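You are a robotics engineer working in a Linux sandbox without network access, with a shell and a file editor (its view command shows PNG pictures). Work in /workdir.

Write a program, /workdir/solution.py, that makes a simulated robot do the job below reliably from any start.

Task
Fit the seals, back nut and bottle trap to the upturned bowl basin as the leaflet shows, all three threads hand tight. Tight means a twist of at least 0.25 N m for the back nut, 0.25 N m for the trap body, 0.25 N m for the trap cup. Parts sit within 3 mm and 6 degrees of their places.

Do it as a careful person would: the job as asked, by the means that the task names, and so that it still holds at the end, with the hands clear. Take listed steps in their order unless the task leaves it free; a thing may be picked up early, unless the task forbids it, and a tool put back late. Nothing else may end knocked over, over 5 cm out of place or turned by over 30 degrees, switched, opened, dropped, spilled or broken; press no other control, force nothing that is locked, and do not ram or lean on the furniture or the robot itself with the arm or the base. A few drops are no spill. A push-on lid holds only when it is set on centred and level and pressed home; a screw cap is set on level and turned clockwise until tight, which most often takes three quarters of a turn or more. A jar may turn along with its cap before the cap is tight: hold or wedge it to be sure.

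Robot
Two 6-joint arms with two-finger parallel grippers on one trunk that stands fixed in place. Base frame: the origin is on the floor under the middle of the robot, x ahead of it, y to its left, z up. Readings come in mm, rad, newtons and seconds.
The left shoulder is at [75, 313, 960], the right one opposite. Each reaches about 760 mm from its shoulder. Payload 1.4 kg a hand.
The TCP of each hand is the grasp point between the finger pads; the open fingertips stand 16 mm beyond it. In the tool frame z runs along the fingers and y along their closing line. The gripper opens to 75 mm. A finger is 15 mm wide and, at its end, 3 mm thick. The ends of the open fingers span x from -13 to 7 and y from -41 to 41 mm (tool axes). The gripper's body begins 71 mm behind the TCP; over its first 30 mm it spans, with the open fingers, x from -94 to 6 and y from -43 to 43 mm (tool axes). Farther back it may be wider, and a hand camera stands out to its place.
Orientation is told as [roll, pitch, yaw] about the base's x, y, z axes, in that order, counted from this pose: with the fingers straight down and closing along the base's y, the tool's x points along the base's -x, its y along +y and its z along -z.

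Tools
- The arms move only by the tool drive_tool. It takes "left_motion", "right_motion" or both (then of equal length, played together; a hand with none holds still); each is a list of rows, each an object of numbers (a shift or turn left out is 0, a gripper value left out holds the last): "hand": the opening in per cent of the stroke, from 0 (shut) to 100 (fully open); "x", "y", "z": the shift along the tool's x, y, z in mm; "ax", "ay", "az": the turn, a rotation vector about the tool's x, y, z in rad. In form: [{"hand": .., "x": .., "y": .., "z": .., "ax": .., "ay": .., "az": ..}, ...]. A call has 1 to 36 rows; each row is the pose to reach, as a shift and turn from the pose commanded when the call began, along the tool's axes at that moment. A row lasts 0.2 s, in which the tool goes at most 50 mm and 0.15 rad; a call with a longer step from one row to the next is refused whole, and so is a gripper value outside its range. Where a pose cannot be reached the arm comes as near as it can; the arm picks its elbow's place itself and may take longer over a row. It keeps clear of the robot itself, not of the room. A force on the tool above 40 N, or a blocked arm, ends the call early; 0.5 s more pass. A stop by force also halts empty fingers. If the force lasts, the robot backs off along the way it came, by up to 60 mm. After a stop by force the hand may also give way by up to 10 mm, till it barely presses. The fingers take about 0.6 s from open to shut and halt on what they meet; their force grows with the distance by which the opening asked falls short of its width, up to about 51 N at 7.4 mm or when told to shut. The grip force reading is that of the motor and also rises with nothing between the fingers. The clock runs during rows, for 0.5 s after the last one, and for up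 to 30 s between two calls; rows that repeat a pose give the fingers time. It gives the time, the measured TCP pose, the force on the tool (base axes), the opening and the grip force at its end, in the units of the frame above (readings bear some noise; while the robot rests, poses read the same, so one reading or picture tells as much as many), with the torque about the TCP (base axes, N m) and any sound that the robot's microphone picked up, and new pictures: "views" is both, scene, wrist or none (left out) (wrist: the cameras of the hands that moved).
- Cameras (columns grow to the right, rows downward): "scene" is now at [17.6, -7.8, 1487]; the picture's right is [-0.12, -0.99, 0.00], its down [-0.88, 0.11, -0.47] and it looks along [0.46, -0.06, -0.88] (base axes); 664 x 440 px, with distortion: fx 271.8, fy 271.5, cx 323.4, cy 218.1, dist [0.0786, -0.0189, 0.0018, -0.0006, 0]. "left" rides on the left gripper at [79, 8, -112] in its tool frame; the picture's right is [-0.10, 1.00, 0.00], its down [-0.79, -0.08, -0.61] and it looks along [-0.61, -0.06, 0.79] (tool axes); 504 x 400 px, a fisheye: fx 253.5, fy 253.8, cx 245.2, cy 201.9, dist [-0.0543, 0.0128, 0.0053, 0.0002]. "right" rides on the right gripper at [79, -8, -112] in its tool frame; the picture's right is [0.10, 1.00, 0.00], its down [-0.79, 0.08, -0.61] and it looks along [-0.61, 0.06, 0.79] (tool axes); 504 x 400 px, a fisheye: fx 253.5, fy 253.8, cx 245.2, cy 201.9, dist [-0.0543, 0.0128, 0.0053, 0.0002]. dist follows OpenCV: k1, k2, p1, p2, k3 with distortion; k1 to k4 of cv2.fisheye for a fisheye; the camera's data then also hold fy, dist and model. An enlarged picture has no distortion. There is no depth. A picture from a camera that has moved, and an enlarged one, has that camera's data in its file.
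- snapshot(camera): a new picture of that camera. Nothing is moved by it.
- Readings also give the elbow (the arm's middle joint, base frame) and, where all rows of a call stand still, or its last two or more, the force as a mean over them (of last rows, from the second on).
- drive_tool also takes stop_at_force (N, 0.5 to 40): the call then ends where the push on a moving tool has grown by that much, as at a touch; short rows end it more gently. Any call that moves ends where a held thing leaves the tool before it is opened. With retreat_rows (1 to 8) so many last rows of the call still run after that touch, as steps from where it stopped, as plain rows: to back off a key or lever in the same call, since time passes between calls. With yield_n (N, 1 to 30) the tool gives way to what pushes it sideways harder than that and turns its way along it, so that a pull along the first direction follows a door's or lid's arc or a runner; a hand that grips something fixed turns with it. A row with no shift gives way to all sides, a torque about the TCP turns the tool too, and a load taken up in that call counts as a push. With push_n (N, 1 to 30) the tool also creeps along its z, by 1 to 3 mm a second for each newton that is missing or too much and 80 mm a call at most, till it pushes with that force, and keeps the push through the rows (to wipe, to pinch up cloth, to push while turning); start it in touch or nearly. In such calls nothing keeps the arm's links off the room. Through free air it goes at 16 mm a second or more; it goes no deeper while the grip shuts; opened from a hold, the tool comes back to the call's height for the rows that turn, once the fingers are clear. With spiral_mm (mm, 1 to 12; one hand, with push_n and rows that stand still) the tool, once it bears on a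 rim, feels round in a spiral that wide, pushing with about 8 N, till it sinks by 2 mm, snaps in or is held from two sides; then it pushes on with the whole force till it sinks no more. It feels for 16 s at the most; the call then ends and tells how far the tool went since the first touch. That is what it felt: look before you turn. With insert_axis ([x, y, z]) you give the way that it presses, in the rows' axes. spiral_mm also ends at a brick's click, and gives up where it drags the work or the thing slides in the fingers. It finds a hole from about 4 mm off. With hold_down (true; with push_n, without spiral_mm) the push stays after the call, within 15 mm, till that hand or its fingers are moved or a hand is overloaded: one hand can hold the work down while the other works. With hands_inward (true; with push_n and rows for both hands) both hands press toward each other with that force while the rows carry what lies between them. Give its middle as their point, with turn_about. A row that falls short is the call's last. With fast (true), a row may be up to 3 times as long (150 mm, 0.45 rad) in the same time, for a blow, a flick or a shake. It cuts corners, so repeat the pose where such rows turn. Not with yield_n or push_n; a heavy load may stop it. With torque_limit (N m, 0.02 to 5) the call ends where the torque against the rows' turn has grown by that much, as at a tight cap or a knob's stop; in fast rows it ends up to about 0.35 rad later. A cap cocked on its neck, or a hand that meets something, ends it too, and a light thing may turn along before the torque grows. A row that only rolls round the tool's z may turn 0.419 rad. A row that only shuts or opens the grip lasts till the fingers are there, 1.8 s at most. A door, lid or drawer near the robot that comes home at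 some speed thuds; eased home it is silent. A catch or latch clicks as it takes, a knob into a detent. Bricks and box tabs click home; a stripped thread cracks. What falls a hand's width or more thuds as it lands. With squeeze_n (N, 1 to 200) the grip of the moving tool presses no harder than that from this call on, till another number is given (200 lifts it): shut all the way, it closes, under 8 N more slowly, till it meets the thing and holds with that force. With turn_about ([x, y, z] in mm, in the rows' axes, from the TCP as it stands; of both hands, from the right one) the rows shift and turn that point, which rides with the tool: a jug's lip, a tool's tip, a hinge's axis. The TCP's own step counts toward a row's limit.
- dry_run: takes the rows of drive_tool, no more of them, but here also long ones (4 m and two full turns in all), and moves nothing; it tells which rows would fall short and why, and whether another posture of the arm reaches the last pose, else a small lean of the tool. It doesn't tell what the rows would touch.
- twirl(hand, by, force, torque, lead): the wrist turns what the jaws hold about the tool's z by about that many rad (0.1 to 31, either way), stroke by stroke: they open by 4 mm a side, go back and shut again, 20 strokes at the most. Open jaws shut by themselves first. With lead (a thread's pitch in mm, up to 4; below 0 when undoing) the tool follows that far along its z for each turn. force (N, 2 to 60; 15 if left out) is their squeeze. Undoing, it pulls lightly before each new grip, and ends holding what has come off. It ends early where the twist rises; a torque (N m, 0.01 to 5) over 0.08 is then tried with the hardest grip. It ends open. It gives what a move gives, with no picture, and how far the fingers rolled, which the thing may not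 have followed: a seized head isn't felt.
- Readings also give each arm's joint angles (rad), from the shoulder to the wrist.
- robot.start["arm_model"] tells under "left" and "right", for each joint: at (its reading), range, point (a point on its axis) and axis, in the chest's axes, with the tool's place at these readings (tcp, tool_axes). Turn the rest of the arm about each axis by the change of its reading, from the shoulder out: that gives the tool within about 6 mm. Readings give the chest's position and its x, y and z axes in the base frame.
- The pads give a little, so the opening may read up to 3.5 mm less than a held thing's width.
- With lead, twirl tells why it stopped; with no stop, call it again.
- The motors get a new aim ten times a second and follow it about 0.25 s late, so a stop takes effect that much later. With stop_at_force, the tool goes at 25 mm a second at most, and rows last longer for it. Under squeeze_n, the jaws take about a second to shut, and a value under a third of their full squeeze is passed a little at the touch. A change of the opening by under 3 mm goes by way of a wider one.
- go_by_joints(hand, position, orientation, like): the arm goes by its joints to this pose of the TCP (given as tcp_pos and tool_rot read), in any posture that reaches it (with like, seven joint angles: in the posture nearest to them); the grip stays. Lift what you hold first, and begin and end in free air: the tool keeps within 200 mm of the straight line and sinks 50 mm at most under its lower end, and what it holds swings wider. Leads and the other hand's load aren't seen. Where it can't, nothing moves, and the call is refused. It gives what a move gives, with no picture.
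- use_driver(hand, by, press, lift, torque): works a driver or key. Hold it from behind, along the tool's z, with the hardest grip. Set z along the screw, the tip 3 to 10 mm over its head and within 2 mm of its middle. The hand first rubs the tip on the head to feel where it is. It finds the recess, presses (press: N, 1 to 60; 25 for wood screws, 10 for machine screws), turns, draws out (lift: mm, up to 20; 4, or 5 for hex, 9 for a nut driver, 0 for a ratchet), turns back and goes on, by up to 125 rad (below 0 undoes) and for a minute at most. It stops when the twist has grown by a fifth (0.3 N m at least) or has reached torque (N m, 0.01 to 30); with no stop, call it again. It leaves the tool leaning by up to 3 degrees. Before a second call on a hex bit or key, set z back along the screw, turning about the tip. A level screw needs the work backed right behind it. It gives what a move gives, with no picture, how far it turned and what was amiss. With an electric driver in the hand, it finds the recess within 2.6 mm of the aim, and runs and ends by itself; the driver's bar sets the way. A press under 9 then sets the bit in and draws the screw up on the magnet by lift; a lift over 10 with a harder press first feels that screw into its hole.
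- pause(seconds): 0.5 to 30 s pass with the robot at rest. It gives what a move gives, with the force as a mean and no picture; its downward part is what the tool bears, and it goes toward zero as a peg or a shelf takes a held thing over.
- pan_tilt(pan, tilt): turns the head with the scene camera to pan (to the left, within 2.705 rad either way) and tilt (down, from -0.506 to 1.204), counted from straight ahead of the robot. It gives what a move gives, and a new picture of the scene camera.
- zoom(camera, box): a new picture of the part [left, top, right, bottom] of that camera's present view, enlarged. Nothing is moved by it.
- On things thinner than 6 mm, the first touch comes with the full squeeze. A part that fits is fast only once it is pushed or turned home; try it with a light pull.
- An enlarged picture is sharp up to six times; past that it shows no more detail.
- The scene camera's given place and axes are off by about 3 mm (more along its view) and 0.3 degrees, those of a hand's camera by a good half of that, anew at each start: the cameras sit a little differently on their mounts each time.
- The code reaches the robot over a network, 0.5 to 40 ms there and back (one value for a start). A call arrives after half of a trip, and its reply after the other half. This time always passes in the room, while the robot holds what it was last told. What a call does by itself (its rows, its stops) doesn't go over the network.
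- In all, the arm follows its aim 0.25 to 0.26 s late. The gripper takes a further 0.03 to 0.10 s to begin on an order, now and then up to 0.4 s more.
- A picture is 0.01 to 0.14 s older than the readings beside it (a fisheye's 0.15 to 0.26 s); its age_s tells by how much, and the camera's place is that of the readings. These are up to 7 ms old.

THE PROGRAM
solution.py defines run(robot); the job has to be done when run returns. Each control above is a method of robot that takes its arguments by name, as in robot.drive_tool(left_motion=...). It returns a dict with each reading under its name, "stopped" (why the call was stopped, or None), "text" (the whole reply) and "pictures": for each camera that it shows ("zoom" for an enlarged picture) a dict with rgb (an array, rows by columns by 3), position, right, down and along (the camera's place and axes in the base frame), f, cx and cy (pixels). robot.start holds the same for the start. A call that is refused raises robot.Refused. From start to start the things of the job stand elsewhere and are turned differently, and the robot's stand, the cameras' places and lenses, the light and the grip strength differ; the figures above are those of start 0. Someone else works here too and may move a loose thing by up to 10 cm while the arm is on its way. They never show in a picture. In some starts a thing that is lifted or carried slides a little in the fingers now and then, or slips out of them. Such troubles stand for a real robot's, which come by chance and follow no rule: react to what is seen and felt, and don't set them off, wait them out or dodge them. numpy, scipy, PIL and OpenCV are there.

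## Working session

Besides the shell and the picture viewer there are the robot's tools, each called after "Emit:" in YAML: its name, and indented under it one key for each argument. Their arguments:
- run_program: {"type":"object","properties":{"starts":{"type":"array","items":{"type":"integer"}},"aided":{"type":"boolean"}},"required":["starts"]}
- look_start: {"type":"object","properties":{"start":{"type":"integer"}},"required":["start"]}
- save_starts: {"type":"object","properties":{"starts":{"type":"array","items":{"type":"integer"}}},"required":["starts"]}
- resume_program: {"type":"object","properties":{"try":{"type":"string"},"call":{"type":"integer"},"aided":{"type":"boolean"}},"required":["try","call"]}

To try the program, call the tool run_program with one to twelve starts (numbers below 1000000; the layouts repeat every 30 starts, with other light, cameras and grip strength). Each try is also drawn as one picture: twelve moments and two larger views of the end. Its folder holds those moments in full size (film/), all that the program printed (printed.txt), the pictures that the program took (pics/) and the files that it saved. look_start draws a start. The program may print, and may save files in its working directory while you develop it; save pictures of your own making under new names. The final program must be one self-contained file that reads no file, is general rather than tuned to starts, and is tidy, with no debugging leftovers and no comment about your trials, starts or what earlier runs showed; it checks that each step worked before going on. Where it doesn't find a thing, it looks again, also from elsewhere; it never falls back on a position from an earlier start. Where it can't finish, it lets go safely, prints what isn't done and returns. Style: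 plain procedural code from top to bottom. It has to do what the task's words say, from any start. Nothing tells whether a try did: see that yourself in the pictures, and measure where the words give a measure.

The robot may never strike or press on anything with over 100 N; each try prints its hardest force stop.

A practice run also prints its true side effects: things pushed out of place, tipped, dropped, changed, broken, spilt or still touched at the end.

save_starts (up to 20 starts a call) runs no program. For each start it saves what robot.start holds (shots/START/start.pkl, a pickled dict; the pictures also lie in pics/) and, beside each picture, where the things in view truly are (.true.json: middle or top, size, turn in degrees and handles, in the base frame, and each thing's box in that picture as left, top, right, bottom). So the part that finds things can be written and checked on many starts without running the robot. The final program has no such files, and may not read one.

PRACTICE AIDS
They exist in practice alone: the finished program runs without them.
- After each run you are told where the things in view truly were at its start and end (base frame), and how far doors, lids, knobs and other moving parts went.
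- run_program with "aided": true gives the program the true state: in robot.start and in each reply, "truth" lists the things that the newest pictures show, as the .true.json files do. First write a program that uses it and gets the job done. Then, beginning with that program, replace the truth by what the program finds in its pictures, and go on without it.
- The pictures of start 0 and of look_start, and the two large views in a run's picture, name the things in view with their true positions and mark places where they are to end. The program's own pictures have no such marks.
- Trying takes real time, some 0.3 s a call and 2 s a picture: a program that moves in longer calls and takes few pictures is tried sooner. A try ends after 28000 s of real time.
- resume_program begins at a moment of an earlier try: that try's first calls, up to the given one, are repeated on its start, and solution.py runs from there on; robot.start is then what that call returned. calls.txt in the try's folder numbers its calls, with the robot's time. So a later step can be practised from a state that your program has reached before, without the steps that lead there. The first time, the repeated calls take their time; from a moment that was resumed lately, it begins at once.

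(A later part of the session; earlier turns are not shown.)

```bash
cd /workdir/dev && cat p3_vision.py
```

```text
# ---------------------------------------------------------------- seeing a known shape

def camera_pose(picture):
    axes = np.array([picture["right"], picture["down"], picture["along"]], float).T
    return frame(picture["position"], Rotation.from_matrix(axes).as_matrix())


def project(picture, points):
    """Pixels of points; the small distortion of a wide picture is left out."""
    local = apply(inverse(camera_pose(picture)), points)
    across = length(local[..., :2])[..., None] + 1e-9
    if picture.get("model") == "fisheye":
        spread = np.arctan2(across, local[..., 2:]) / across
    else:
        spread = 1 / np.maximum(local[..., 2:], 1.0)
    return local[..., :2] * spread * picture["f"] + [picture["cx"], picture["cy"]]


def in_solid(shape, local):
    """Whether points, given in a shape's own axes, lie in its material."""
    if "opening" in shape:
        x, y, z = local[..., 0], abs(local[..., 1]) - shape["opening"] / 2, local[..., 2]
        back = np.interp(z, FINGER[:, 0], FINGER[:, 1])
        thick = np.interp(z, FINGER[:, 0], FINGER[:, 2])
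        finger = (z < 18) & (x < 9.5) & (x > back - 3) & (y > -2) & (y < thick + 2.5)
        return finger | ((z < -58) & (x < 8) & (y < 30))
    section = shape["section"]
    row = np.clip((local[..., 2] * 5 + 2).astype(int), 0, section.shape[0] - 1)
    column = np.minimum((np.hypot(local[..., 0], local[..., 1]) * 5).astype(int), section.shape[1] - 1)
    inside = section[row, column]
    if shape["flats"]:
        for angle in (0, 60 * DEG, 120 * DEG):
            reach = abs(local[..., 0] * math.cos(angle) + local[..., 1] * math.sin(angle))
            inside = inside & (reach < shape["flats"] - 0.3)
    return inside


def blocked(things, points, directions):
    """Whether the ray from each point runs into one of the things (pairs of shape and pose)."""
    steps = np.r_[np.arange(0.8, 30, 1.2), np.arange(30, 130, 3.0)]
    rays = points[:, None] + directions[:, None] * steps[:, None]
    hit = np.zeros(len(points), bool)
    for shape, pose in things:
        hit |= in_solid(shape, apply(inverse(pose), rays)).any(1)
    return hit


def shape_edges(shape, eye):
    """Points on the edges of a shape seen from eye: place, tangent, outward side, weight.

    The outward side is zero on a crease, where both faces are turned to the eye.
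    """
    points, tangents, first, second, weights = shape["creases"]
    sight = eye - points
    first_seen, second_seen = (first * sight).sum(1) > 0, (second * sight).sum(1) > 0
    outward = (first + second) * (first_seen != second_seen)[:, None]
    seen = np.where(weights > 0, first_seen | second_seen, first_seen != second_seen)
    rows = [np.c_[points, tangents, outward, abs(weights)][seen]]
    r, z, normal_r, normal_z, weight = shape["flanks"].T
    cosine = (r * normal_r - normal_z * (eye[2] - z)) / (normal_r * math.hypot(eye[0], eye[1]) + 1e-9)
    for side in (-1, 1):
        angle = math.atan2(eye[1], eye[0]) + side * np.arccos(np.clip(cosine, -1, 1))
        points = np.c_[r * np.cos(angle), r * np.sin(angle), z]
        normals = np.c_[normal_r * np.cos(angle), normal_r * np.sin(angle), normal_z]
        rows.append(np.c_[points, unit(np.cross(normals, eye - points)), normals, weight][abs(cosine) < 1])
    return np.vstack(rows)


def contour(picture, group, pose, blockers=()):
    """The visible edges of a rigid group (pairs of shape and placing), in the group's axes.

    Where a coloured shape stands against another colour, its edge carries that tint.
    """
    eye = np.array(picture["position"], float)
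    things = [(shape, pose @ placing) for shape, placing in group] + list(blockers)
    height, width = picture["rgb"].shape[:2]
    rows = []
    for shape, placing in group:
        place = pose @ placing
        edges = shape_edges(shape, apply(inverse(place), eye))
        points = apply(place, edges[:, :3])
        pixels = project(picture, points)
        keep = ((pixels > 4) & (pixels < [width - 5, height - 5])).all(1)
        keep[keep] = ~blocked(things, points[keep], unit(eye - points[keep]))
        edges, points = edges[keep], points[keep]
        alike = [thing for thing in things if thing[0]["tint"] == shape["tint"]]
        tinted = edges[:, 6:9].any(1) & ~blocked(alike, points, unit(points - eye))
        weights = edges[:, 9] * np.where(tinted | (shape["tint"] == "plain"), 1.0, 0.4)
        tint = np.where(tinted, list(TINTS).index(shape["tint"]), 0)
        axes = placing[:3, :3].T
        rows.append(np.c_[apply(placing, edges[:, :3]), edges[:, 3:6] @ axes, edges[:, 6:9] @ axes, weights, tint])
    return np.vstack(rows)


def edge_pixels(picture, edges, pose):
    """Pixels of the edges and their normals in the picture, pointing out of the shape."""
    points = apply(pose, edges[:, :3])
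    tangents, outward = edges[:, 3:6] @ pose[:3, :3].T, edges[:, 6:9] @ pose[:3, :3].T
    across = unit(np.cross(tangents, points - picture["position"]))
    across *= np.where((across * outward).sum(1) < 0, -1, 1)[:, None]
    pixels, ahead, aside = project(picture, np.array([points, points + 0.1 * tangents, points + 0.1 * across]))
    normals = unit((ahead - pixels)[:, ::-1] * [1, -1])
    return pixels, normals * np.where((normals * (aside - pixels)).sum(1) < 0, -1, 1)[:, None]


def edge_fields(rgb, blur, tints):
    """For each tint, a field whose product with an edge's key is near 1 on such an edge."""
    colour = np.log(cv2.GaussianBlur(rgb.astype(np.float32), (0, 0), blur) + 15)
    slope = np.stack([cv2.Sobel(colour, -1, 1, 0), cv2.Sobel(colour, -1, 0, 1)], -1) * np.float32(blur / 3.2)
    fields = np.zeros((len(TINTS),) + rgb.shape[:2] + (2,), np.float32)
    for index, mix in enumerate(TINTS.values()):
        if index in tints and index:
            rise = np.einsum("yxcd,c->yxd", slope, np.float32(mix))
            fields[index] = -rise / np.sqrt((rise ** 2).sum(2, keepdims=True) + 0.07 ** 2)
        elif index in tints:
            boosted = 2.5 * slope - 1.5 * slope.mean(2, keepdims=True)
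            gx, gy = boosted[..., 0], boosted[..., 1]
            power = (gx ** 2 + gy ** 2).mean(2) + 0.05 ** 2
            fields[0] = np.stack([(gx ** 2 - gy ** 2).mean(2), 2 * (gx * gy).mean(2)], -1) / power[..., None]
    return fields


def edge_keys(edges, normals):
    x, y = normals[..., 0], normals[..., 1]
    doubled = np.stack([x * x - y * y, 2 * x * y], -1)
    return np.where(edges[:, 10:] > 0, normals, doubled) * edges[:, 9:10] / edges[:, 9].sum()


def search(picture, edges, pose, spread, slant, spin):
    """The likeliest poses on a grid of shifts, distances, leans and spins around a guess."""
    camera = camera_pose(picture)
    middle = apply(pose, edges[:, :3].mean(0))
    sight = middle - camera[:3, 3]
    per_mm = picture["f"] / (sight @ camera[:3, 2])
    shrink = min(1.0, 1.25 / per_mm)
    small = cv2.resize(picture["rgb"], None, fx=shrink, fy=shrink, interpolation=cv2.INTER_AREA)
    reach = int(spread * per_mm * shrink) + 1
    edges = edges[::len(edges) // 160 + 1]
    fields = edge_fields(small, 1.0, set(edges[:, 10]))
    fields = np.pad(fields, ((0, 0), (reach, reach), (reach, reach), (0, 0)))
    windows = np.lib.stride_tricks.sliding_window_view(fields, (2 * reach + 1,) * 2, axis=(1, 2))
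    shifts = np.arange(-reach, reach + 1)
    remoteness = (shifts[:, None] ** 2 + shifts ** 2) / reach ** 2
    count = round(spread / (0.03 * length(sight)))
    leans = [(0, 0)]
    if slant > 1.5 * DEG:
        for size in np.linspace(0, slant, int(slant / (4 * DEG)) + 2)[1:]:
            around = np.linspace(0, 2 * math.pi, 7 + 6 * int(size / (5 * DEG)))[:-1]
            leans += [(size * math.cos(a), size * math.sin(a)) for a in around]
    found = []
    for depth in np.linspace(-spread, spread, 2 * count + 1) if count else [0]:
        for lean_x, lean_y in leans:
            for angle in np.arange(-(spin // (7.5 * DEG)), spin // (7.5 * DEG) + 1) * 7.5 * DEG:
                rotation = turn(lean_x, lean_y) @ pose[:3, :3] @ turn(z=angle)
                trial = frame(middle + depth * unit(sight) - rotation @ edges[:, :3].mean(0), rotation)
                pixels, normals = edge_pixels(picture, edges, trial)
                u, v = np.clip((pixels + 0.5) * shrink, 0, np.array(small.shape[1::-1]) - 1).astype(int).T
                keys = edge_keys(edges, normals).astype(np.float32)
                scores = np.tensordot(keys, windows[edges[:, 10].astype(int), v, u], 2) - 0.03 * remoteness
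                row, column = np.unravel_index(scores.argmax(), scores.shape)
                scale = (1 + depth / length(sight)) / (per_mm * shrink)
                trial[:3, 3] += camera[:3, :2] @ [shifts[column], shifts[row]] * scale
                found.append((scores.max(), trial))
    found.sort(key=lambda entry: -entry[0])
    best = []
    for _, trial in found:
        if len(best) < 5 and all(length(gap(trial, other) * [1, 1, 1, 50, 50, 50]) > 4.5 for other in best):
            best.append(trial)
    return best


def measure_edges(smooth, edges, pixels, normals, window):
    """How far along its normal each edge lies in the picture, and how clear it is (0 to 1)."""
    offsets = np.arange(-window - 1.5, window + 1.6, 0.5)
    along = normals[:, ::-1] * [1, -1]
    profile = 0
    for aside in (-1.5, 0, 1.5):
        spots = ((pixels + aside * along)[:, None] + normals[:, None] * offsets[:, None]).astype(np.float32)
        profile = profile + cv2.remap(smooth, spots, None, cv2.INTER_CUBIC, borderMode=cv2.BORDER_REPLICATE) / 3
    profile = np.maximum(profile, 0) + 15
    change = (profile[:, 4:] - profile[:, :-4]) / profile.mean((1, 2))[:, None, None]
    offsets = offsets[2:-2]
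    strength = length(2 * change - change.mean(2, keepdims=True))
    mixes = np.array(list(TINTS.values()), float)[edges[:, 10].astype(int)]
    fall = np.einsum("noc,nc->no", np.log(profile[:, :-4] / profile[:, 4:]), mixes)
    clarity = np.where(edges[:, 10:] > 0, np.clip(fall / (abs(fall) + 0.05), 0, 1), strength / (strength + 0.05))
    peak = (strength[:, 1:-1] >= strength[:, :-2]) & (strength[:, 1:-1] > strength[:, 2:])
    merit = peak * (clarity ** 2)[:, 1:-1] * np.exp(-0.7 * (offsets[1:-1] / window) ** 2)
    rows, best = np.arange(len(edges)), merit.argmax(1) + 1
    before, top, after = strength[rows, best - 1], strength[rows, best], strength[rows, best + 1]
    fine = np.clip(0.25 * (after - before) / (2 * top - before - after + 1e-9), -0.25, 0.25)
    return offsets[best] + fine, clarity[rows, best] * (merit.max(1) > 0)


def refine(picture, group, pose, guess, doubt, blockers):
    """Pull a pose onto the picture's edges; doubt is how far each of its six terms may leave guess."""
    smooth = cv2.GaussianBlur(picture["rgb"].astype(np.float32), (0, 0), 0.8)
    per_mm = picture["f"] / length(pose[:3, 3] - picture["position"])
    deltas = np.diag([0.1, 0.1, 0.1, 0.002, 0.002, 0.002])
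    for stage, window in enumerate((2.5, 1.8, 1.3, 1.0, 0.8, 0.6, 0.5, 0.4)):
        window = max(1.5, window * per_mm)
        if stage in (0, 4):
            edges = contour(picture, group, pose, blockers)
        if len(edges) < 25:
            return pose, 0.0, np.zeros((6, 6))
        pixels, normals = edge_pixels(picture, edges, pose)
        offsets, clarity = measure_edges(smooth, edges, pixels, normals, window)
        moved = project(picture, np.array([apply(nudged(pose, delta), edges[:, :3]) for delta in deltas]))
        slopes = ((moved - pixels) * normals).sum(2).T / deltas.diagonal()
        step = np.zeros(6)
        for _ in range(4):
            misses = offsets - slopes @ step
            weights = edges[:, 9] * clarity / (1 + (misses / (0.3 * window)) ** 2)
            firmness = slopes.T @ (slopes * weights[:, None]) / 4
            pull = slopes.T @ (weights * offsets) / 4 + gap(pose, guess) / doubt ** 2
            step = np.linalg.solve(firmness + np.diag(doubt ** -2), pull)
        pose = nudged(pose, step)
    hits = np.minimum(1, clarity / 0.6) / (1 + (misses / max(0.8, 0.25 * per_mm)) ** 4)
    return pose, np.average(hits, weights=edges[:, 9]), firmness


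def locate(picture, group, guess, spread, slant, blockers=(), spin=0.0):
    """Find a group within spread (mm), slant and spin (rad) of a guess.

    Gives its pose, the share of its edges that the picture bears out, and the firmness
    (inverse covariance) of the pose.
    """
    edges = contour(picture, group, guess, blockers)
    if len(edges) < 25:
        return guess, 0.0, np.zeros((6, 6))
    doubt = np.array([spread, spread, spread, slant, slant, max(spin, 0.02)])
    trials = search(picture, edges, guess, spread, slant, spin)
    return max((refine(picture, group, trial, guess, doubt, blockers) for trial in trials), key=lambda fit: fit[1])
```

```bash
cd /workdir/dev && cat p4_arm.py p5_motion.py
```

```text
# ---------------------------------------------------------------- the arms

ARM_FOOT = {"left": np.array([60.0, 300.0, 960.0]), "right": np.array([60.0, -300.0, 960.0])}
SHOULDER, UPPER_ARM, FOREARM, WRIST, HAND = 20.0, 264.0, np.array([245.0, 0, 60]), 74.0, np.array([44.0, 0, 166.3])
JOINT_LOW = np.array([-2.58, -1.53, 0.03, -1.53, 0.03, -2.05])
JOINT_HIGH = np.array([2.58, 2.05, 3.05, 1.53, 3.10, 2.05])
FINGERS_DOWN = np.diag([-1.0, 1.0, -1.0])
LINK_MASS = np.array([0.0, 1.2, 0.9, 0.45, 0.35, 0.75])
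MEAN_TORQUES = np.array([0.0, 9.5, 4.7, 0.5, 0.0, 0.0])


def chain(hand, joints):
    """The tool's pose, and a point and an axis for each of the six joints."""
    a = turn(z=joints[0])
    b = a @ turn(y=joints[1])
    c = b @ turn(y=joints[2] - math.pi / 2)
    d = c @ turn(y=joints[3] - math.pi / 2)
    tool = d @ turn(x=math.pi / 2 - joints[4]) @ turn(z=-joints[5]) @ FINGERS_DOWN
    points = np.cumsum([ARM_FOOT[hand], a[:, 0] * SHOULDER, b[:, 2] * UPPER_ARM, c @ FOREARM,
                        -d[:, 2] * WRIST, np.zeros(3)], 0)
    axes = np.array([UP, a[:, 1], a[:, 1], a[:, 1], -d[:, 0], tool[:, 2]])
    return frame(points[5] + tool @ HAND, tool), points, axes


def joints_for(hand, pose):
    """Joint angles for a tool pose, and the room (mm) left to the arm's reach and joint limits."""
    wrist = apply(pose, -HAND) - ARM_FOOT[hand]
    base = math.atan2(wrist[1], wrist[0])
    rest = turn(z=-base) @ pose[:3, :3] @ FINGERS_DOWN
    pitch = math.atan2(rest[0, 2], rest[2, 2])
    out = math.hypot(wrist[0], wrist[1]) + WRIST * math.sin(pitch) - SHOULDER
    up = wrist[2] + WRIST * math.cos(pitch)
    lower = length(FOREARM)
    room = UPPER_ARM + lower - math.hypot(out, up)
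    span = min(max(math.hypot(out, up), 20), UPPER_ARM + lower - 0.01)
    shoulder = math.atan2(out, up) - math.acos((UPPER_ARM ** 2 + span ** 2 - lower ** 2) / (2 * UPPER_ARM * span))
    elbow = (math.pi + math.atan2(FOREARM[2], FOREARM[0])
             - math.acos((UPPER_ARM ** 2 + lower ** 2 - span ** 2) / (2 * UPPER_ARM * lower)))
    joints = np.array([base, shoulder, elbow, pitch - shoulder - elbow + math.pi,
                       math.acos(min(1.0, max(-1.0, -rest[1, 2]))), -math.atan2(rest[1, 0], rest[1, 1])])
    return joints, min(room, 100 * min((joints - JOINT_LOW).min(), (JOINT_HIGH - joints).min()))


def weight_torques(tool, points, axes):
    """The torque (N m) that the links' weight puts on each joint."""
    middles = np.vstack([(points[:5] + points[1:]) / 2, apply(tool, (-38, 0, -95))])
    levers = np.triu(np.ones((6, 6)))[:, :, None] * (middles - points[:, None])
    return (np.cross(np.einsum("jkc,k->jc", levers, LINK_MASS), -UP * 0.00981) * axes).sum(1)


# ---------------------------------------------------------------- moving an arm

# The play between each motor and its link, and the lead of the aim that takes it up.
PLAY = np.array([0.14, 0.0, 0.0, 0.05, 0.14, 0.12]) * DEG
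PLAY_LEAD = np.array([0.15, 1.0, 1.0, 0.8, 0.45, 0.5]) * DEG
FRICTION_LAG = np.array([[-0.38, -1.3, -1.05, -0.8, -0.7, -0.65], [0.38, 1.25, 0.8, 0.8, 0.7, 0.65]]) * DEG
STIFFNESS = np.array([80.0, 80.0, 80.0, 10.0, 10.0, 10.0])
# Doubts about an arm: joint zeros, joint sag per N m, the foot's place.
ARM_DOUBT = np.r_[np.array([1.0, 1.5, 1.8, 2.0, 1.4, 1.8, 0, 0.15, 0.5, 1.0, 0.7, 0]) * DEG, 4, 4, 4]


def new_arm(robot, hand):
    """All that is known of one arm; terms correct its readings and are learnt as it looks."""
    rotation = Rotation.from_euler("xyz", robot.start[hand + "_tool_rot"]).as_matrix() @ FINGERS_DOWN
    tool = frame(robot.start[hand + "_tcp_pos"], rotation)
    lens = robot.start["pictures"][hand]
    joints = joints_for(hand, tool)[0]
    arm = {"robot": robot, "hand": hand, "lens": lens, "mount": inverse(tool) @ camera_pose(lens),
           "aim": joints, "read": joints, "slack": np.zeros(6), "lag": FRICTION_LAG.copy(),
           "terms": np.zeros(15), "doubt": np.diag(ARM_DOUBT ** 2), "adrift": True}
    take_readings(arm, robot.start)
    return arm


def take_readings(arm, reply):
    read = np.delete(np.array(reply[arm["hand"] + "_joint angles"], float), 2)
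    if arm["hand"] == "left":
        read = read * [-1, 1, 1, 1, -1, -1] + [0, 0, 0, 0, math.pi, 0]
    arm["slack"] = -PLAY * np.clip((arm["aim"] - read) / PLAY_LEAD, -1, 1)
    arm["read"], arm["opening"] = read, reply[arm["hand"] + "_gripper_width"]
    arm["reply"] = reply


def bend(arm, joints, terms):
    """How far the joints truly stand from their readings."""
    return terms[:6] + terms[6:12] * (weight_torques(*chain(arm["hand"], joints)) - MEAN_TORQUES)


def joints_now(arm, terms=None):
    return arm["read"] + arm["slack"] + bend(arm, arm["read"], arm["terms"] if terms is None else terms)


def tool_now(arm, terms=None):
    terms = arm["terms"] if terms is None else terms
    return frame(terms[12:15]) @ chain(arm["hand"], joints_now(arm, terms))[0]


def camera_now(arm, terms=None):
    return tool_now(arm, terms) @ arm["mount"]


def joints_at(arm, pose):
    return joints_for(arm["hand"], frame(-arm["terms"][12:15]) @ pose)[0]


def anchor_aim(arm):
    """Give the arm an absolute aim where it stands, as rows only count from the last one."""
    tool = chain(arm["hand"], arm["read"])[0]
    angles = Rotation.from_matrix(tool[:3, :3] @ FINGERS_DOWN).as_euler("xyz")
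    arm["aim"] = arm["read"]
    try:
        take_readings(arm, arm["robot"].go_by_joints(hand=arm["hand"], position=tool[:3, 3].tolist(),
                                                     orientation=angles.tolist()))
        arm["adrift"] = False
    except arm["robot"].Refused:
        pass


def send(arm, aims, grip=None, **options):
    """Play a list of joint aims as rows; gives the reason if the robot stopped early."""
    poses, last = [], arm["aim"]
    for aim in aims:
        step = gap(chain(arm["hand"], last)[0], chain(arm["hand"], aim)[0])
        count = int(max(length(step[:3]) / 42, length(step[3:]) / 0.13, abs(aim - last).max() / 0.2)) + 1
        poses += list(np.linspace(last, np.clip(aim, JOINT_LOW, JOINT_HIGH), count + 1)[1:])
        last = aim
    for first in range(0, len(poses), 36):
        back, rows = inverse(chain(arm["hand"], arm["aim"])[0]), []
        for aim in poses[first:first + 36]:
            step = gap(np.eye(4), back @ chain(arm["hand"], aim)[0])
            rows.append(dict(zip(("x", "y", "z", "ax", "ay", "az"), step.tolist())))
            if grip is not None:
                rows[-1]["hand"] = min(100.0, grip / 0.75)
        reply = arm["robot"].drive_tool(**{arm["hand"] + "_motion": rows}, **options)
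        arm["aim"] = aim
        take_readings(arm, reply)
        if reply["stopped"]:
            arm["aim"], arm["adrift"] = arm["read"], True
            return reply["stopped"]
    return None


def resting(arm, aim, place):
    """The aim taken back so near to the joints' place that friction holds them still."""
    middle = place + arm["lag"].mean(0)
    return np.clip(aim, middle + 0.4 * FRICTION_LAG[0], middle + 0.4 * FRICTION_LAG[1])


def push_lead(arm, joints, force, twist=0.0):
    """The lead of the aim that makes the fingertips press down with a force (N) and twist clockwise (N m)."""
    tool, points, axes = chain(arm["hand"], joints)
    return ((np.cross(apply(tool, (0, 0, 10)) - points, -UP * force / 1000) - UP * twist) * axes).sum(1) / STIFFNESS


def drive(arm, path, grip=None, hold=2, free=True, press=0.0, **options):
    """Run through true joint angles, leading each joint by the lag that its friction causes.

    A free move ends at rest, and learns the lags from where it ends.
    """
    place, aims, ways = joints_now(arm), [], np.zeros(6)
    still = resting(arm, arm["aim"], arm["read"])
    for joints in path:
        moving = abs(joints - place) > 0.12 * DEG
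        ways = np.where(moving, np.sign(joints - place), ways)
        lead = np.where(ways > 0, arm["lag"][1], arm["lag"][0])
        if not aims:
            aims.append(np.where(moving, arm["read"] + lead, still))
        place = np.where(moving, joints, place)
        motors = np.where(ways != 0, place - bend(arm, place, arm["terms"]) + ways * PLAY, arm["read"])
        aims.append(np.where(ways != 0, motors + lead, still) + push_lead(arm, place, press))
    stopped = send(arm, aims + aims[-1:] * hold + [resting(arm, aims[-1], motors)] * free, grip, **options)
    if free and not stopped:
        arm["lag"] += 0.2 * np.clip(place - joints_now(arm), -0.6 * DEG, 0.6 * DEG) * [ways < 0, ways > 0]
        arm["lag"] = np.clip(arm["lag"], 1.5 * FRICTION_LAG.min(0) * [[1], [-0.3]], 1.5 * FRICTION_LAG.max(0) * [[-0.3], [1]])
    return stopped


def relax(arm):
    """Take the strain out of an arm, so that it stays put when it lets go."""
    send(arm, [resting(arm, arm["aim"], arm["read"])] * 2)


def line(arm, end, pace=25.0, start=None):
    """Joint angles along the straight line to a tool pose, at most pace (mm) apart."""
    start = tool_now(arm) if start is None else start
    step = gap(start, end)
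    count = int(max(length(step[:3]) / pace, length(step[3:]) / (0.005 * pace))) + 1
    return [joints_at(arm, nudged(start, step * share)) for share in np.linspace(0, 1, count + 1)[1:]]


def settle(arm, pose, tolerance=0.7, point=(0, 0, 8)):
    """Edge a point of the tool onto its place in a pose by short pulses, mostly of the wrist."""
    weights = np.array([1, 1, 0.5, 30, 30, 15])
    reluctance = np.diag([400, 170, 130, 25, 25, 60])
    least = np.array([0.15, 0.07, 0.07, 0.06, 0.06, 0.25]) * DEG
    extra = np.zeros((2, 6))
    for _ in range(10):
        now = tool_now(arm)
        miss = gap(now @ frame(point), pose @ frame(point)) * weights
        _, points, axes = chain(arm["hand"], joints_now(arm))
        slopes = np.c_[np.cross(axes, apply(now, point) - points), axes].T * weights[:, None]
        used = np.ones(6, bool)
        for _ in range(3):
            step = np.linalg.lstsq(np.vstack([slopes * used, reluctance]), np.r_[miss, np.zeros(6)], rcond=None)[0]
            used &= abs(step) > least
        if not used.any() or max(length(miss[:3]), length(miss[3:])) < tolerance:
            break
        step, side, before = step * used, np.array([step < 0, step > 0]) & used, joints_now(arm)
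        motors = arm["read"] + (arm["slack"] + step + np.sign(step) * PLAY) * used
        aim = np.where(used, motors + ((arm["lag"] + extra) * side).sum(0), arm["aim"])
        if send(arm, [aim] * (2 if abs(step).max() < 0.25 * DEG else 3) + [resting(arm, aim, motors)]):
            break
        share = (joints_now(arm) - before) / np.where(used, step, 1)
        extra += side * np.sign(step) * np.select([share < 0.4, share > 1.5], [0.15 * DEG, -0.15 * DEG])


def hand_picture(arm, middle, radius):
    """An enlarged picture of a place from the hand camera, which it shows where it is believed to be."""
    camera = camera_now(arm)
    placed = {"position": camera[:3, 3], "right": camera[:3, 0], "down": camera[:3, 1], "along": camera[:3, 2]}
    lens = {**arm["lens"], **placed}
    half = lens["f"] * math.atan(radius / length(middle - camera[:3, 3]))
    size = np.array(lens["rgb"].shape[1::-1])
    centre = np.clip(project(lens, middle), half, size - half)
    reply = arm["robot"].zoom(camera=arm["hand"], box=np.r_[centre - half, centre + half].tolist())
    return {**reply["pictures"]["zoom"], **placed}


def learn(arm, seen, firmness, anchor, noise):
    """Correct an arm's terms by the sight of a level thing known to stand within noise (mm) of anchor.

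    Gives the thing's pose as the corrected arm sees it.
    """
    local = inverse(camera_now(arm)) @ seen

    def error(terms):
        pose = camera_now(arm, terms) @ local
        return np.r_[pose[:3, 3] - anchor, -pose[1, 2], pose[0, 2]]

    blur = np.linalg.inv(firmness + np.diag([0.01, 0.01, 0.01, 30, 30, 30]))[:5, :5]
    blur += np.diag([noise, noise, noise, 0.3 * DEG, 0.3 * DEG]) ** 2
    miss = error(arm["terms"])
    slopes = np.array([error(arm["terms"] + 1e-4 * row) - miss for row in np.eye(15)]).T / 1e-4
    gain = arm["doubt"] @ slopes.T @ np.linalg.inv(slopes @ arm["doubt"] @ slopes.T + blur)
    arm["terms"] = arm["terms"] - gain @ miss
    arm["doubt"] = arm["doubt"] - gain @ slopes @ arm["doubt"]
    return camera_now(arm) @ local
```

```bash
cd /workdir/dev && cat p7_plan.py p8_job.py
```

```text
# ---------------------------------------------------------------- choosing grips

ORDER = ["thick seal", "slip washer", "back nut", "stepped washer", "trap body", "dip tube", "cup seal", "trap cup"]
# Width between the fingers, and the height of the fingertips over the part's underside.
GRIPS = {"thick seal": (57, 0.5), "slip washer": (57, -3.0), "back nut": (51, 2.0), "stepped washer": (41, 4.5),
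         "trap body": (46, 53.0), "dip tube": (29, 47.0), "cup seal": (55, -3.0), "trap cup": (57, 28.0)}
PARKED = {"left": ((230, 500, 990), 30 * DEG), "right": ((230, -500, 990), -30 * DEG)}


def tool_for(point, bearing, tilt):
    """The tool pose whose fingertips reach down to a point, closing level about its vertical."""
    rotation = turn(z=bearing) @ turn(y=-tilt) @ FINGERS_DOWN
    beyond = 6.5 * max(0.0, 1 - abs(tilt) / (45 * DEG)) * turn(z=bearing)[:, 0]
    corner = rotation @ [7, 0, 16] + beyond if tilt >= 0 else rotation @ [-6, 0, 16] - beyond
    return frame(np.asarray(point) - corner, rotation)


def hand_balls(hand, opening):
    """Balls (x, y, z, radius) that cover a hand, in tool axes."""
    balls = [(86, 9 if hand == "left" else -9, -122, 20), (45, 0, -125, 20), (-44, 0, -130, 36), (-44, 0, -170, 40)]
    balls += [(x, y, -86, 17) for x in (-80, -44, -8) for y in (-42, 0, 42)]
    for z in (16, 3, -10, -27, -44, -62):
        back, thick = (np.interp(z, FINGER[:, 0], FINGER[:, column]) for column in (1, 2))
        balls += [(x, side * (opening / 2 + thick), z, 0) for x in (7, (7 + back) / 2, back) for side in (-1, 1)]
    return np.array(balls, float)


def posts(world, without=()):
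    """Upright cylinders (x, y, radius, top) that cover what stands on the table."""
    x, y, z = world["basin"][:3, 3]
    rows = [(x, y, r, z + top) for r, top in ((118, 27), (109, 45), (96, 58), (76, 62))]
    if "stack" not in without:
        rows.append((x, y, 44, z + stack_top(world)))
    for name, pose in world["loose"].items():
        if name not in without:
            radius = 40 if name == "trap body" else SHAPES[name]["radius"]
            rows.append((pose[0, 3], pose[1, 3], radius, pose[2, 3] + SHAPES[name]["height"]))
    return np.vstack([rows, world["fixtures"]])


def stack_top(world):
    return max([TAIL_TOP] + [pose[2, 3] + SHAPES[name]["height"] for name, pose in world["fitted"].items()])


def clearance(world, hand, joints, balls, cylinders):
    """The least distance from an arm to the cylinders, or from more than its fingers to the table."""
    tool, points, _ = chain(hand, joints)
    links = np.vstack([np.linspace(points[2], points[3], 5), points[4]])
    middles, radii = np.vstack([apply(tool, balls[:, :3]), links]), np.r_[balls[:, 3], [42] * 6]
    aside = length(middles[:, None, :2] - cylinders[:, :2]) - cylinders[:, 2]
    above = middles[:, 2:] - cylinders[:, 3]
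    apart = np.hypot(np.maximum(aside, 0), np.maximum(above, 0)) + np.minimum(np.maximum(aside, above), 0)
    return min((apart - radii[:, None]).min(), (middles[:, 2] - radii - world["basin"][2, 3] + 6)[radii > 0].min())


def ease(world, hand, points, bearing, tilt, balls, cylinders):
    """How well an arm can hold its fingertips at these points; below 0 it cannot."""
    worst = 1.0
    for point in points:
        joints, room = joints_for(hand, tool_for(point, bearing, tilt))
        if room < 8:
            return -1.0
        worst = min(worst, (room - 8) / 30, (clearance(world, hand, joints, balls, cylinders) - 6) / 20)
    return worst if worst < 0 else worst * (1 - 0.15 * abs(joints[5]) - 0.15 * abs(joints[4] - math.pi / 2))


def best_bearing(world, hand, tilt, points, opening, without, bearings):
    """The easiest of these bearings for holding the fingertips at the points, and its ease."""
    balls, cylinders = hand_balls(hand, opening), posts(world, without)
    return max((ease(world, hand, points, bearing, tilt, balls, cylinders), bearing) for bearing in bearings)


def pick_points(world, name):
    place = world["loose"][name][:3, 3]
    return [place + UP * GRIPS[name][1], place + UP * (SHAPES[name]["height"] + 35)]


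def pick_bearings(world, name):
    if name == "back nut":
        return heading(world["loose"][name]) + (30 + 60 * np.arange(6)) * DEG
    if world["loose"][name][2, 3] > world["basin"][2, 3] + 8:
        return world["ribs"] + np.add.outer([35, 45, 55], 90 * np.arange(4)).ravel() * DEG
    return np.arange(-150, 151, 10) * DEG


def fit_points(world, name):
    mouth, seat = mouth_and_seat(world, name)
    return [world["basin"][:3, 3] + UP * (height + GRIPS[name][1]) for height in (mouth + 20, seat + 4)]


def mouth_and_seat(world, name):
    """Heights over the table of a part's underside where it meets the stack, and where it ends."""
    if name in ORDER[:3]:
        return TAIL_TOP, BOSS_TOP + (0, 9, 13)[ORDER.index(name)]
    if name == "stepped washer":
        return TAIL_TOP, TAIL_TOP - 7
    if name == "trap body":
        return TAIL_TOP + 4, TAIL_TOP - 12
    body = world["fitted"]["trap body"][2, 3]
    if name == "dip tube":
        return body + 66.2, body + 25
    return stack_top(world), body + (49.8 if name == "cup seal" else 53)


def plan_move(world, name, hands=("left", "right")):
    """The easiest way to take a part straight to the stack: merit, hand, tilt and both bearings."""
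    plans = []
    for hand in hands:
        for tilt in np.arange(18, 63, 4) * DEG:
            taking, bearing = best_bearing(world, hand, tilt, pick_points(world, name), 75, [name],
                                           pick_bearings(world, name))
            if taking > 0:
                fitting, onto = best_bearing(world, hand, tilt, fit_points(world, name), 75, [name, "stack"],
                                             np.arange(-150, 151, 10) * DEG)
                if fitting > 0:
                    plans.append((min(taking, fitting, 0.8) + 0.5 - 0.7 * abs(tilt - 30 * DEG), hand, tilt, bearing, onto))
    return max(plans, default=(-1.0, None, 0.0, 0.0, 0.0))


def plan_strokes(world, name, height, sweep, hands=("left", "right")):
    """The easiest way to turn a part on the stack by sweep: merit, hand, tilt and the first bearing."""
    point, cylinders = world["basin"][:3, 3] + UP * height, posts(world, [name, "stack"])
    bearings, count, plans = np.arange(-150, 151, 10) * DEG, round(sweep / (10 * DEG)) + 1, []
    for hand in hands:
        balls = hand_balls(hand, 75)
        for tilt in np.arange(20, 61, 5) * DEG:
            merits = [min(ease(world, hand, [point], bearing, tilt, balls, cylinders),
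                          joints_for(hand, tool_for(point, bearing, tilt))[1] / 90) for bearing in bearings]
            plans += [(min(merits[index:index + count]) - 0.3 * tilt, hand, tilt, bearings[index + count - 1])
                      for index in range(len(bearings) - count + 1)]
    return max(plans)
# ---------------------------------------------------------------- handling

def travel(arm, world, goal, held=None, without=()):
    """Go to a tool pose: straight up, across by the joints at the lowest clear height, straight down."""
    start, cylinders = tool_now(arm), posts(world, without)
    balls = hand_balls(arm["hand"], arm["opening"])
    balls[:, 3] += 1
    if held is not None:
        balls = np.vstack([balls, np.r_[apply(held, UP * 20), 36]])
    routes = []
    for height in min(start[2, 3], goal[2, 3]) + np.arange(0, 300, 20):
        first, last = (raised(pose, max(0.0, height - pose[2, 3])) for pose in (start, goal))
        ends = joints_at(arm, first), joints_at(arm, last)
        across = np.linspace(*ends, int(max(abs(ends[1] - ends[0]) / [0.07, 0.07, 0.09, 0.12, 0.12, 0.12])) + 2)
        room = min(clearance(world, arm["hand"], joints, balls, cylinders) for joints in across)
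        routes.append((room, line(arm, first, 20) + [ends[0]] + list(across) + [ends[1]] + line(arm, goal, 15, last)))
        if room > 25:
            break
    return drive(arm, max(routes, key=lambda route: route[0])[1])


def park(arm, world):
    travel(arm, world, tool_for(*PARKED[arm["hand"]], 0.0))


def fingers(arm):
    return [({"tint": "plain", "opening": arm["opening"]}, tool_now(arm))]


def set_grip(arm, opening, force=None):
    options = {"squeeze_n": force} if force else {}
    return send(arm, [arm["aim"]] * 4, grip=opening, **options)


def stack_group(world):
    return BASIN + [(SHAPES[name], pose) for name, pose in world["fitted"].items()]


def see_stack(arm, world, picture, stack, spread, blockers=()):
    """The basin's pose as this arm sees it, or None."""
    seen, quality, firmness = locate(picture, stack_group(world), stack, spread, spread * 0.25 * DEG,
                                     fingers(arm) + list(blockers))
    note('stack',pic=picture,seen=seen,guess=stack,q=quality,F=firmness,tool=tool_now(arm),hand=arm['hand'],opening=arm['opening'],fitted=dict(world['fitted']),blockers=[b[1] for b in blockers])
    print('  stack',gap(stack,seen)[:3],np.degrees(gap(stack,seen)[3:5]),round(quality,2))
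    return (seen, firmness) if quality > 0.4 else None


def calibrate(arm, world):
    """Learn how an arm's readings err, from views of the basin."""
    top = world["basin"][:3, 3] + UP * stack_top(world)
    balls, cylinders = hand_balls(arm["hand"], 75), posts(world)
    views = [(bearing, tilt) for bearing in np.arange(-90, 91, 10) * DEG for tilt in np.arange(15, 60, 10) * DEG
             if ease(world, arm["hand"], [top + UP * 60], bearing, tilt, balls, cylinders) > 0.1]
    for index, spread in ((len(views) // 2, 24), (len(views) // 6, 12), (-1 - len(views) // 6, 10)) if views else ():
        travel(arm, world, tool_for(top + UP * 60, *views[index]))
        if spread == 24:
            tool = tool_now(arm)
            seen, quality, _ = locate(hand_picture(arm, apply(tool, (0, 0, -3)), 56),
                                      [(finger_pair(arm["opening"]), frame())], tool, 7, 0.1 * DEG)
            print('  fingers',(inverse(tool) @ seen)[:3, 3],quality)
            if quality > 0.7:
                arm["mount"] = frame(-(inverse(tool) @ seen)[:3, 3]) @ arm["mount"]
        sight = see_stack(arm, world, hand_picture(arm, top - UP * 25, 65 + spread), world["basin"], spread)
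        if sight:
            learn(arm, *sight, world["basin"][:3, 3], 1.0)


def pick(arm, world, name, bearing, tilt):
    """Take a loose part; gives its pose in the tool's axes, or None."""
    shape, (width, hold) = SHAPES[name], GRIPS[name]
    group, place = [(shape, frame())], world["loose"][name]
    set_grip(arm, 75)
    travel(arm, world, tool_for(place[:3, 3] + UP * (shape["height"] + 30), bearing, tilt))
    for spread, rise in ((14, 12), (5, None)):
        picture = hand_picture(arm, apply(place, UP * shape["height"] / 2), shape["radius"] + shape["height"] / 3 + spread + 8)
        seen, quality, firmness = locate(picture, group, place, spread, 1.5 * DEG, fingers(arm), 8 * DEG if shape["flats"] else 0)
        note('part',name=name,pic=picture,seen=seen,guess=place,q=quality,F=firmness,tool=tool_now(arm),hand=arm['hand'],opening=arm['opening'])
        print('  part',name,gap(place,seen)[:3],np.degrees(gap(place,seen)[3:]),round(quality,2))
        if quality < 0.4:
            return None
        place = learn(arm, seen, firmness, world["loose"][name][:3, 3], 2.5)
        if shape["flats"]:
            bearing += wrapped(heading(place) + 30 * DEG - bearing, 60 * DEG)
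        if rise:
            drive(arm, line(arm, tool_for(place[:3, 3] + UP * (max(hold, shape["height"] - 10) + rise), bearing, tilt), 8))
    goal = tool_for(place[:3, 3] + UP * hold, bearing, tilt)
    drive(arm, line(arm, goal, 5))
    settle(arm, goal, 1.0)
    set_grip(arm, 0, 35)
    held = inverse(tool_now(arm)) @ place
    held[1, 3] = 0
    print('  grip',arm['opening'],arm['reply'][arm['hand']+'_finger_force'],gap(tool_now(arm),goal)[:3])
    if abs(arm["opening"] - width) > 5:
        return None
    del world["loose"][name]
    drive(arm, line(arm, raised(tool_now(arm), 30), 8))
    return see_held(arm, name, held, hand_picture(arm, apply(tool_now(arm) @ held, UP * shape["height"] / 2), 48), 5, 8 * DEG)


def see_held(arm, name, held, picture, spread, slant, blockers=()):
    tool = tool_now(arm)
    seen, quality, firmness = locate(picture, [(SHAPES[name], frame())], tool @ held, spread, slant, fingers(arm) + list(blockers))
    note('held',name=name,pic=picture,seen=seen,guess=tool@held,q=quality,F=firmness,tool=tool,hand=arm['hand'],opening=arm['opening'])
    print('  held',gap(held,inverse(tool)@seen)[:3],np.degrees(gap(held,inverse(tool)@seen)[3:]),round(quality,2),arm['opening'])
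    return inverse(tool) @ seen if quality > 0.35 else None


def carrying_pose(held, stack, height, bearing, tilt):
    """The tool pose that puts a held part on the stack's axis with its underside at a height."""
    rotation = tool_for(np.zeros(3), bearing, tilt)[:3, :3]
    rotation = turn(*np.cross(rotation @ held[:3, 2], stack[:3, 2])) @ rotation
    return frame(apply(stack, UP * height) - rotation @ held[:3, 3], rotation)


def line_up(arm, world, name, held, stack, bearing, tilt, mouth, afar):
    """Bring a held part by sight just over the mouth of the stack; gives its hold and the stack's pose."""
    shape = SHAPES[name]
    for attempt in range(0 if afar else 1, 6):
        part = tool_now(arm) @ held
        picture = hand_picture(arm, apply(stack, UP * (mouth - 10 + shape["height"] / 3)), 58 + shape["height"] / 3)
        sight = see_stack(arm, world, picture, stack, 4 if attempt else 8, [(shape, part)])
        held = see_held(arm, name, held, picture, 3, 3 * DEG, [(s, sight[0] @ p) for s, p in stack_group(world)])
        stack = sight[0] if attempt else learn(arm, *sight, world["basin"][:3, 3], 1.2)
        joints = joints_at(arm, carrying_pose(held, stack, mouth, bearing, tilt))
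        goal = frame(arm["terms"][12:15]) @ chain(arm["hand"], joints - [0, 0.42 * DEG, 0, 0, 0, 0])[0]
        miss = gap(tool_now(arm) @ held, goal @ held)
        print('  miss',miss[:3],np.degrees(miss[3:]),len(LOG))
        if length(miss[:3] * [1, 1, 0.3]) < 0.6 + 0.12 * attempt and length(miss[3:5]) < 1.5 * DEG:
            break
        if not attempt:
            drive(arm, line(arm, raised(goal, 1), 5))
        settle(arm, goal, 0.4, held[:3, 3])
    return held, stack


def dip(arm, depth):
    """Lower the hand by the shoulder alone, which keeps it on a known arc."""
    reach = length(tool_now(arm)[:2, 3] - ARM_FOOT[arm["hand"]][:2]) - SHOULDER
    return drive(arm, joints_now(arm) + np.outer([0.25, 0.5, 0.75, 1], [0, depth / reach, 0, 0, 0, 0]), free=False)


def sink(arm, held, stack, floor, limit=3.0):
    """Lower a held part down the stack to a height, pressing up to limit (N) where it sticks; gives where it ends."""
    def height():
        return apply(inverse(stack), apply(tool_now(arm), held[:3, 3]))[2]

    rotation, press = tool_now(arm)[:3, :3], 0.0
    while height() > floor + 1 and press <= limit:
        before = height()
        step = min(before - floor, 4 if press else 12)
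        goal = frame(apply(tool_now(arm), held[:3, 3]) - UP * step - rotation @ held[:3, 3], rotation)
        drive(arm, line(arm, goal, 3), free=False, press=press)
        print('    sink',press,round(before,1),round(height(),1))
        press = 0.0 if before - height() > 0.45 * step else press + 1.0
    return height()


def put_on(arm, world, name, held, bearing, tilt, floor):
    """Thread a held part onto the stack down to a height; gives its hold, the stack's pose and its height."""
    mouth = mouth_and_seat(world, name)[0]
    stack = world["basin"]
    travel(arm, world, carrying_pose(held, stack, mouth + 20, bearing, tilt), held)
    for attempt in range(4):
        held, stack = line_up(arm, world, name, held, stack, bearing, tilt, mouth, attempt == 0)
        print('  truth',tr(name))
        dip(arm, 8)
        height = sink(arm, held, stack, floor)
        snap(arm,world,stack,mouth,name); print('  truth',tr(name))
        if height < mouth - 4:
            break
        drive(arm, line(arm, raised(tool_now(arm), mouth + 7 - height), 4))
    return held, stack, height


def let_go(arm, rise):
    relax(arm)
    set_grip(arm, 75)
    drive(arm, line(arm, raised(tool_now(arm), rise), 10))


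def see_fitted(arm, world, name, stack, place, spread=5):
    """The stack's pose, and the placing and sureness of a part that should sit on it near place."""
    shape = SHAPES[name]
    middle = place[2, 3] + shape["height"] / 3 - 8
    picture = hand_picture(arm, apply(stack, UP * middle), 52 + shape["height"] / 3 + spread)
    whole = stack_group(world) + [(shape, place)]
    stack, quality, _ = locate(picture, whole, stack, spread, spread * 0.25 * DEG, fingers(arm), 8 * DEG)
    blockers = fingers(arm) + [(other, stack @ placing) for other, placing in whole[:-1]]
    doubt = np.array([0.3, 0.3, 5, 0.005, 0.005, 0.2])
    fits = [refine(picture, [(shape, frame())], stack @ raised(place, up), stack @ place, doubt, blockers) for up in (-3, 0, 3)]
    seen, sureness, _ = max(fits, key=lambda fit: fit[1])
    note('fitted',name=name,pic=picture,seen=seen,stack=stack,q=sureness,tool=tool_now(arm),hand=arm['hand'],opening=arm['opening'],fitted=dict(world['fitted']))
    print('  fitted',name,(inverse(stack)@seen)[:3,3],round(np.degrees(heading(seen))),round(quality,2),round(sureness,2))
    return stack, inverse(stack) @ seen, sureness


def stroke(arm, axis, angle):
    start = tool_now(arm)
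    turns = np.linspace(0, angle, int(angle / (4 * DEG)) + 2)[1:]
    return drive(arm, [joints_at(arm, raised(spun(start, axis, -a), -2.3 * a / (2 * math.pi))) for a in turns], free=False, press=0.7)
```

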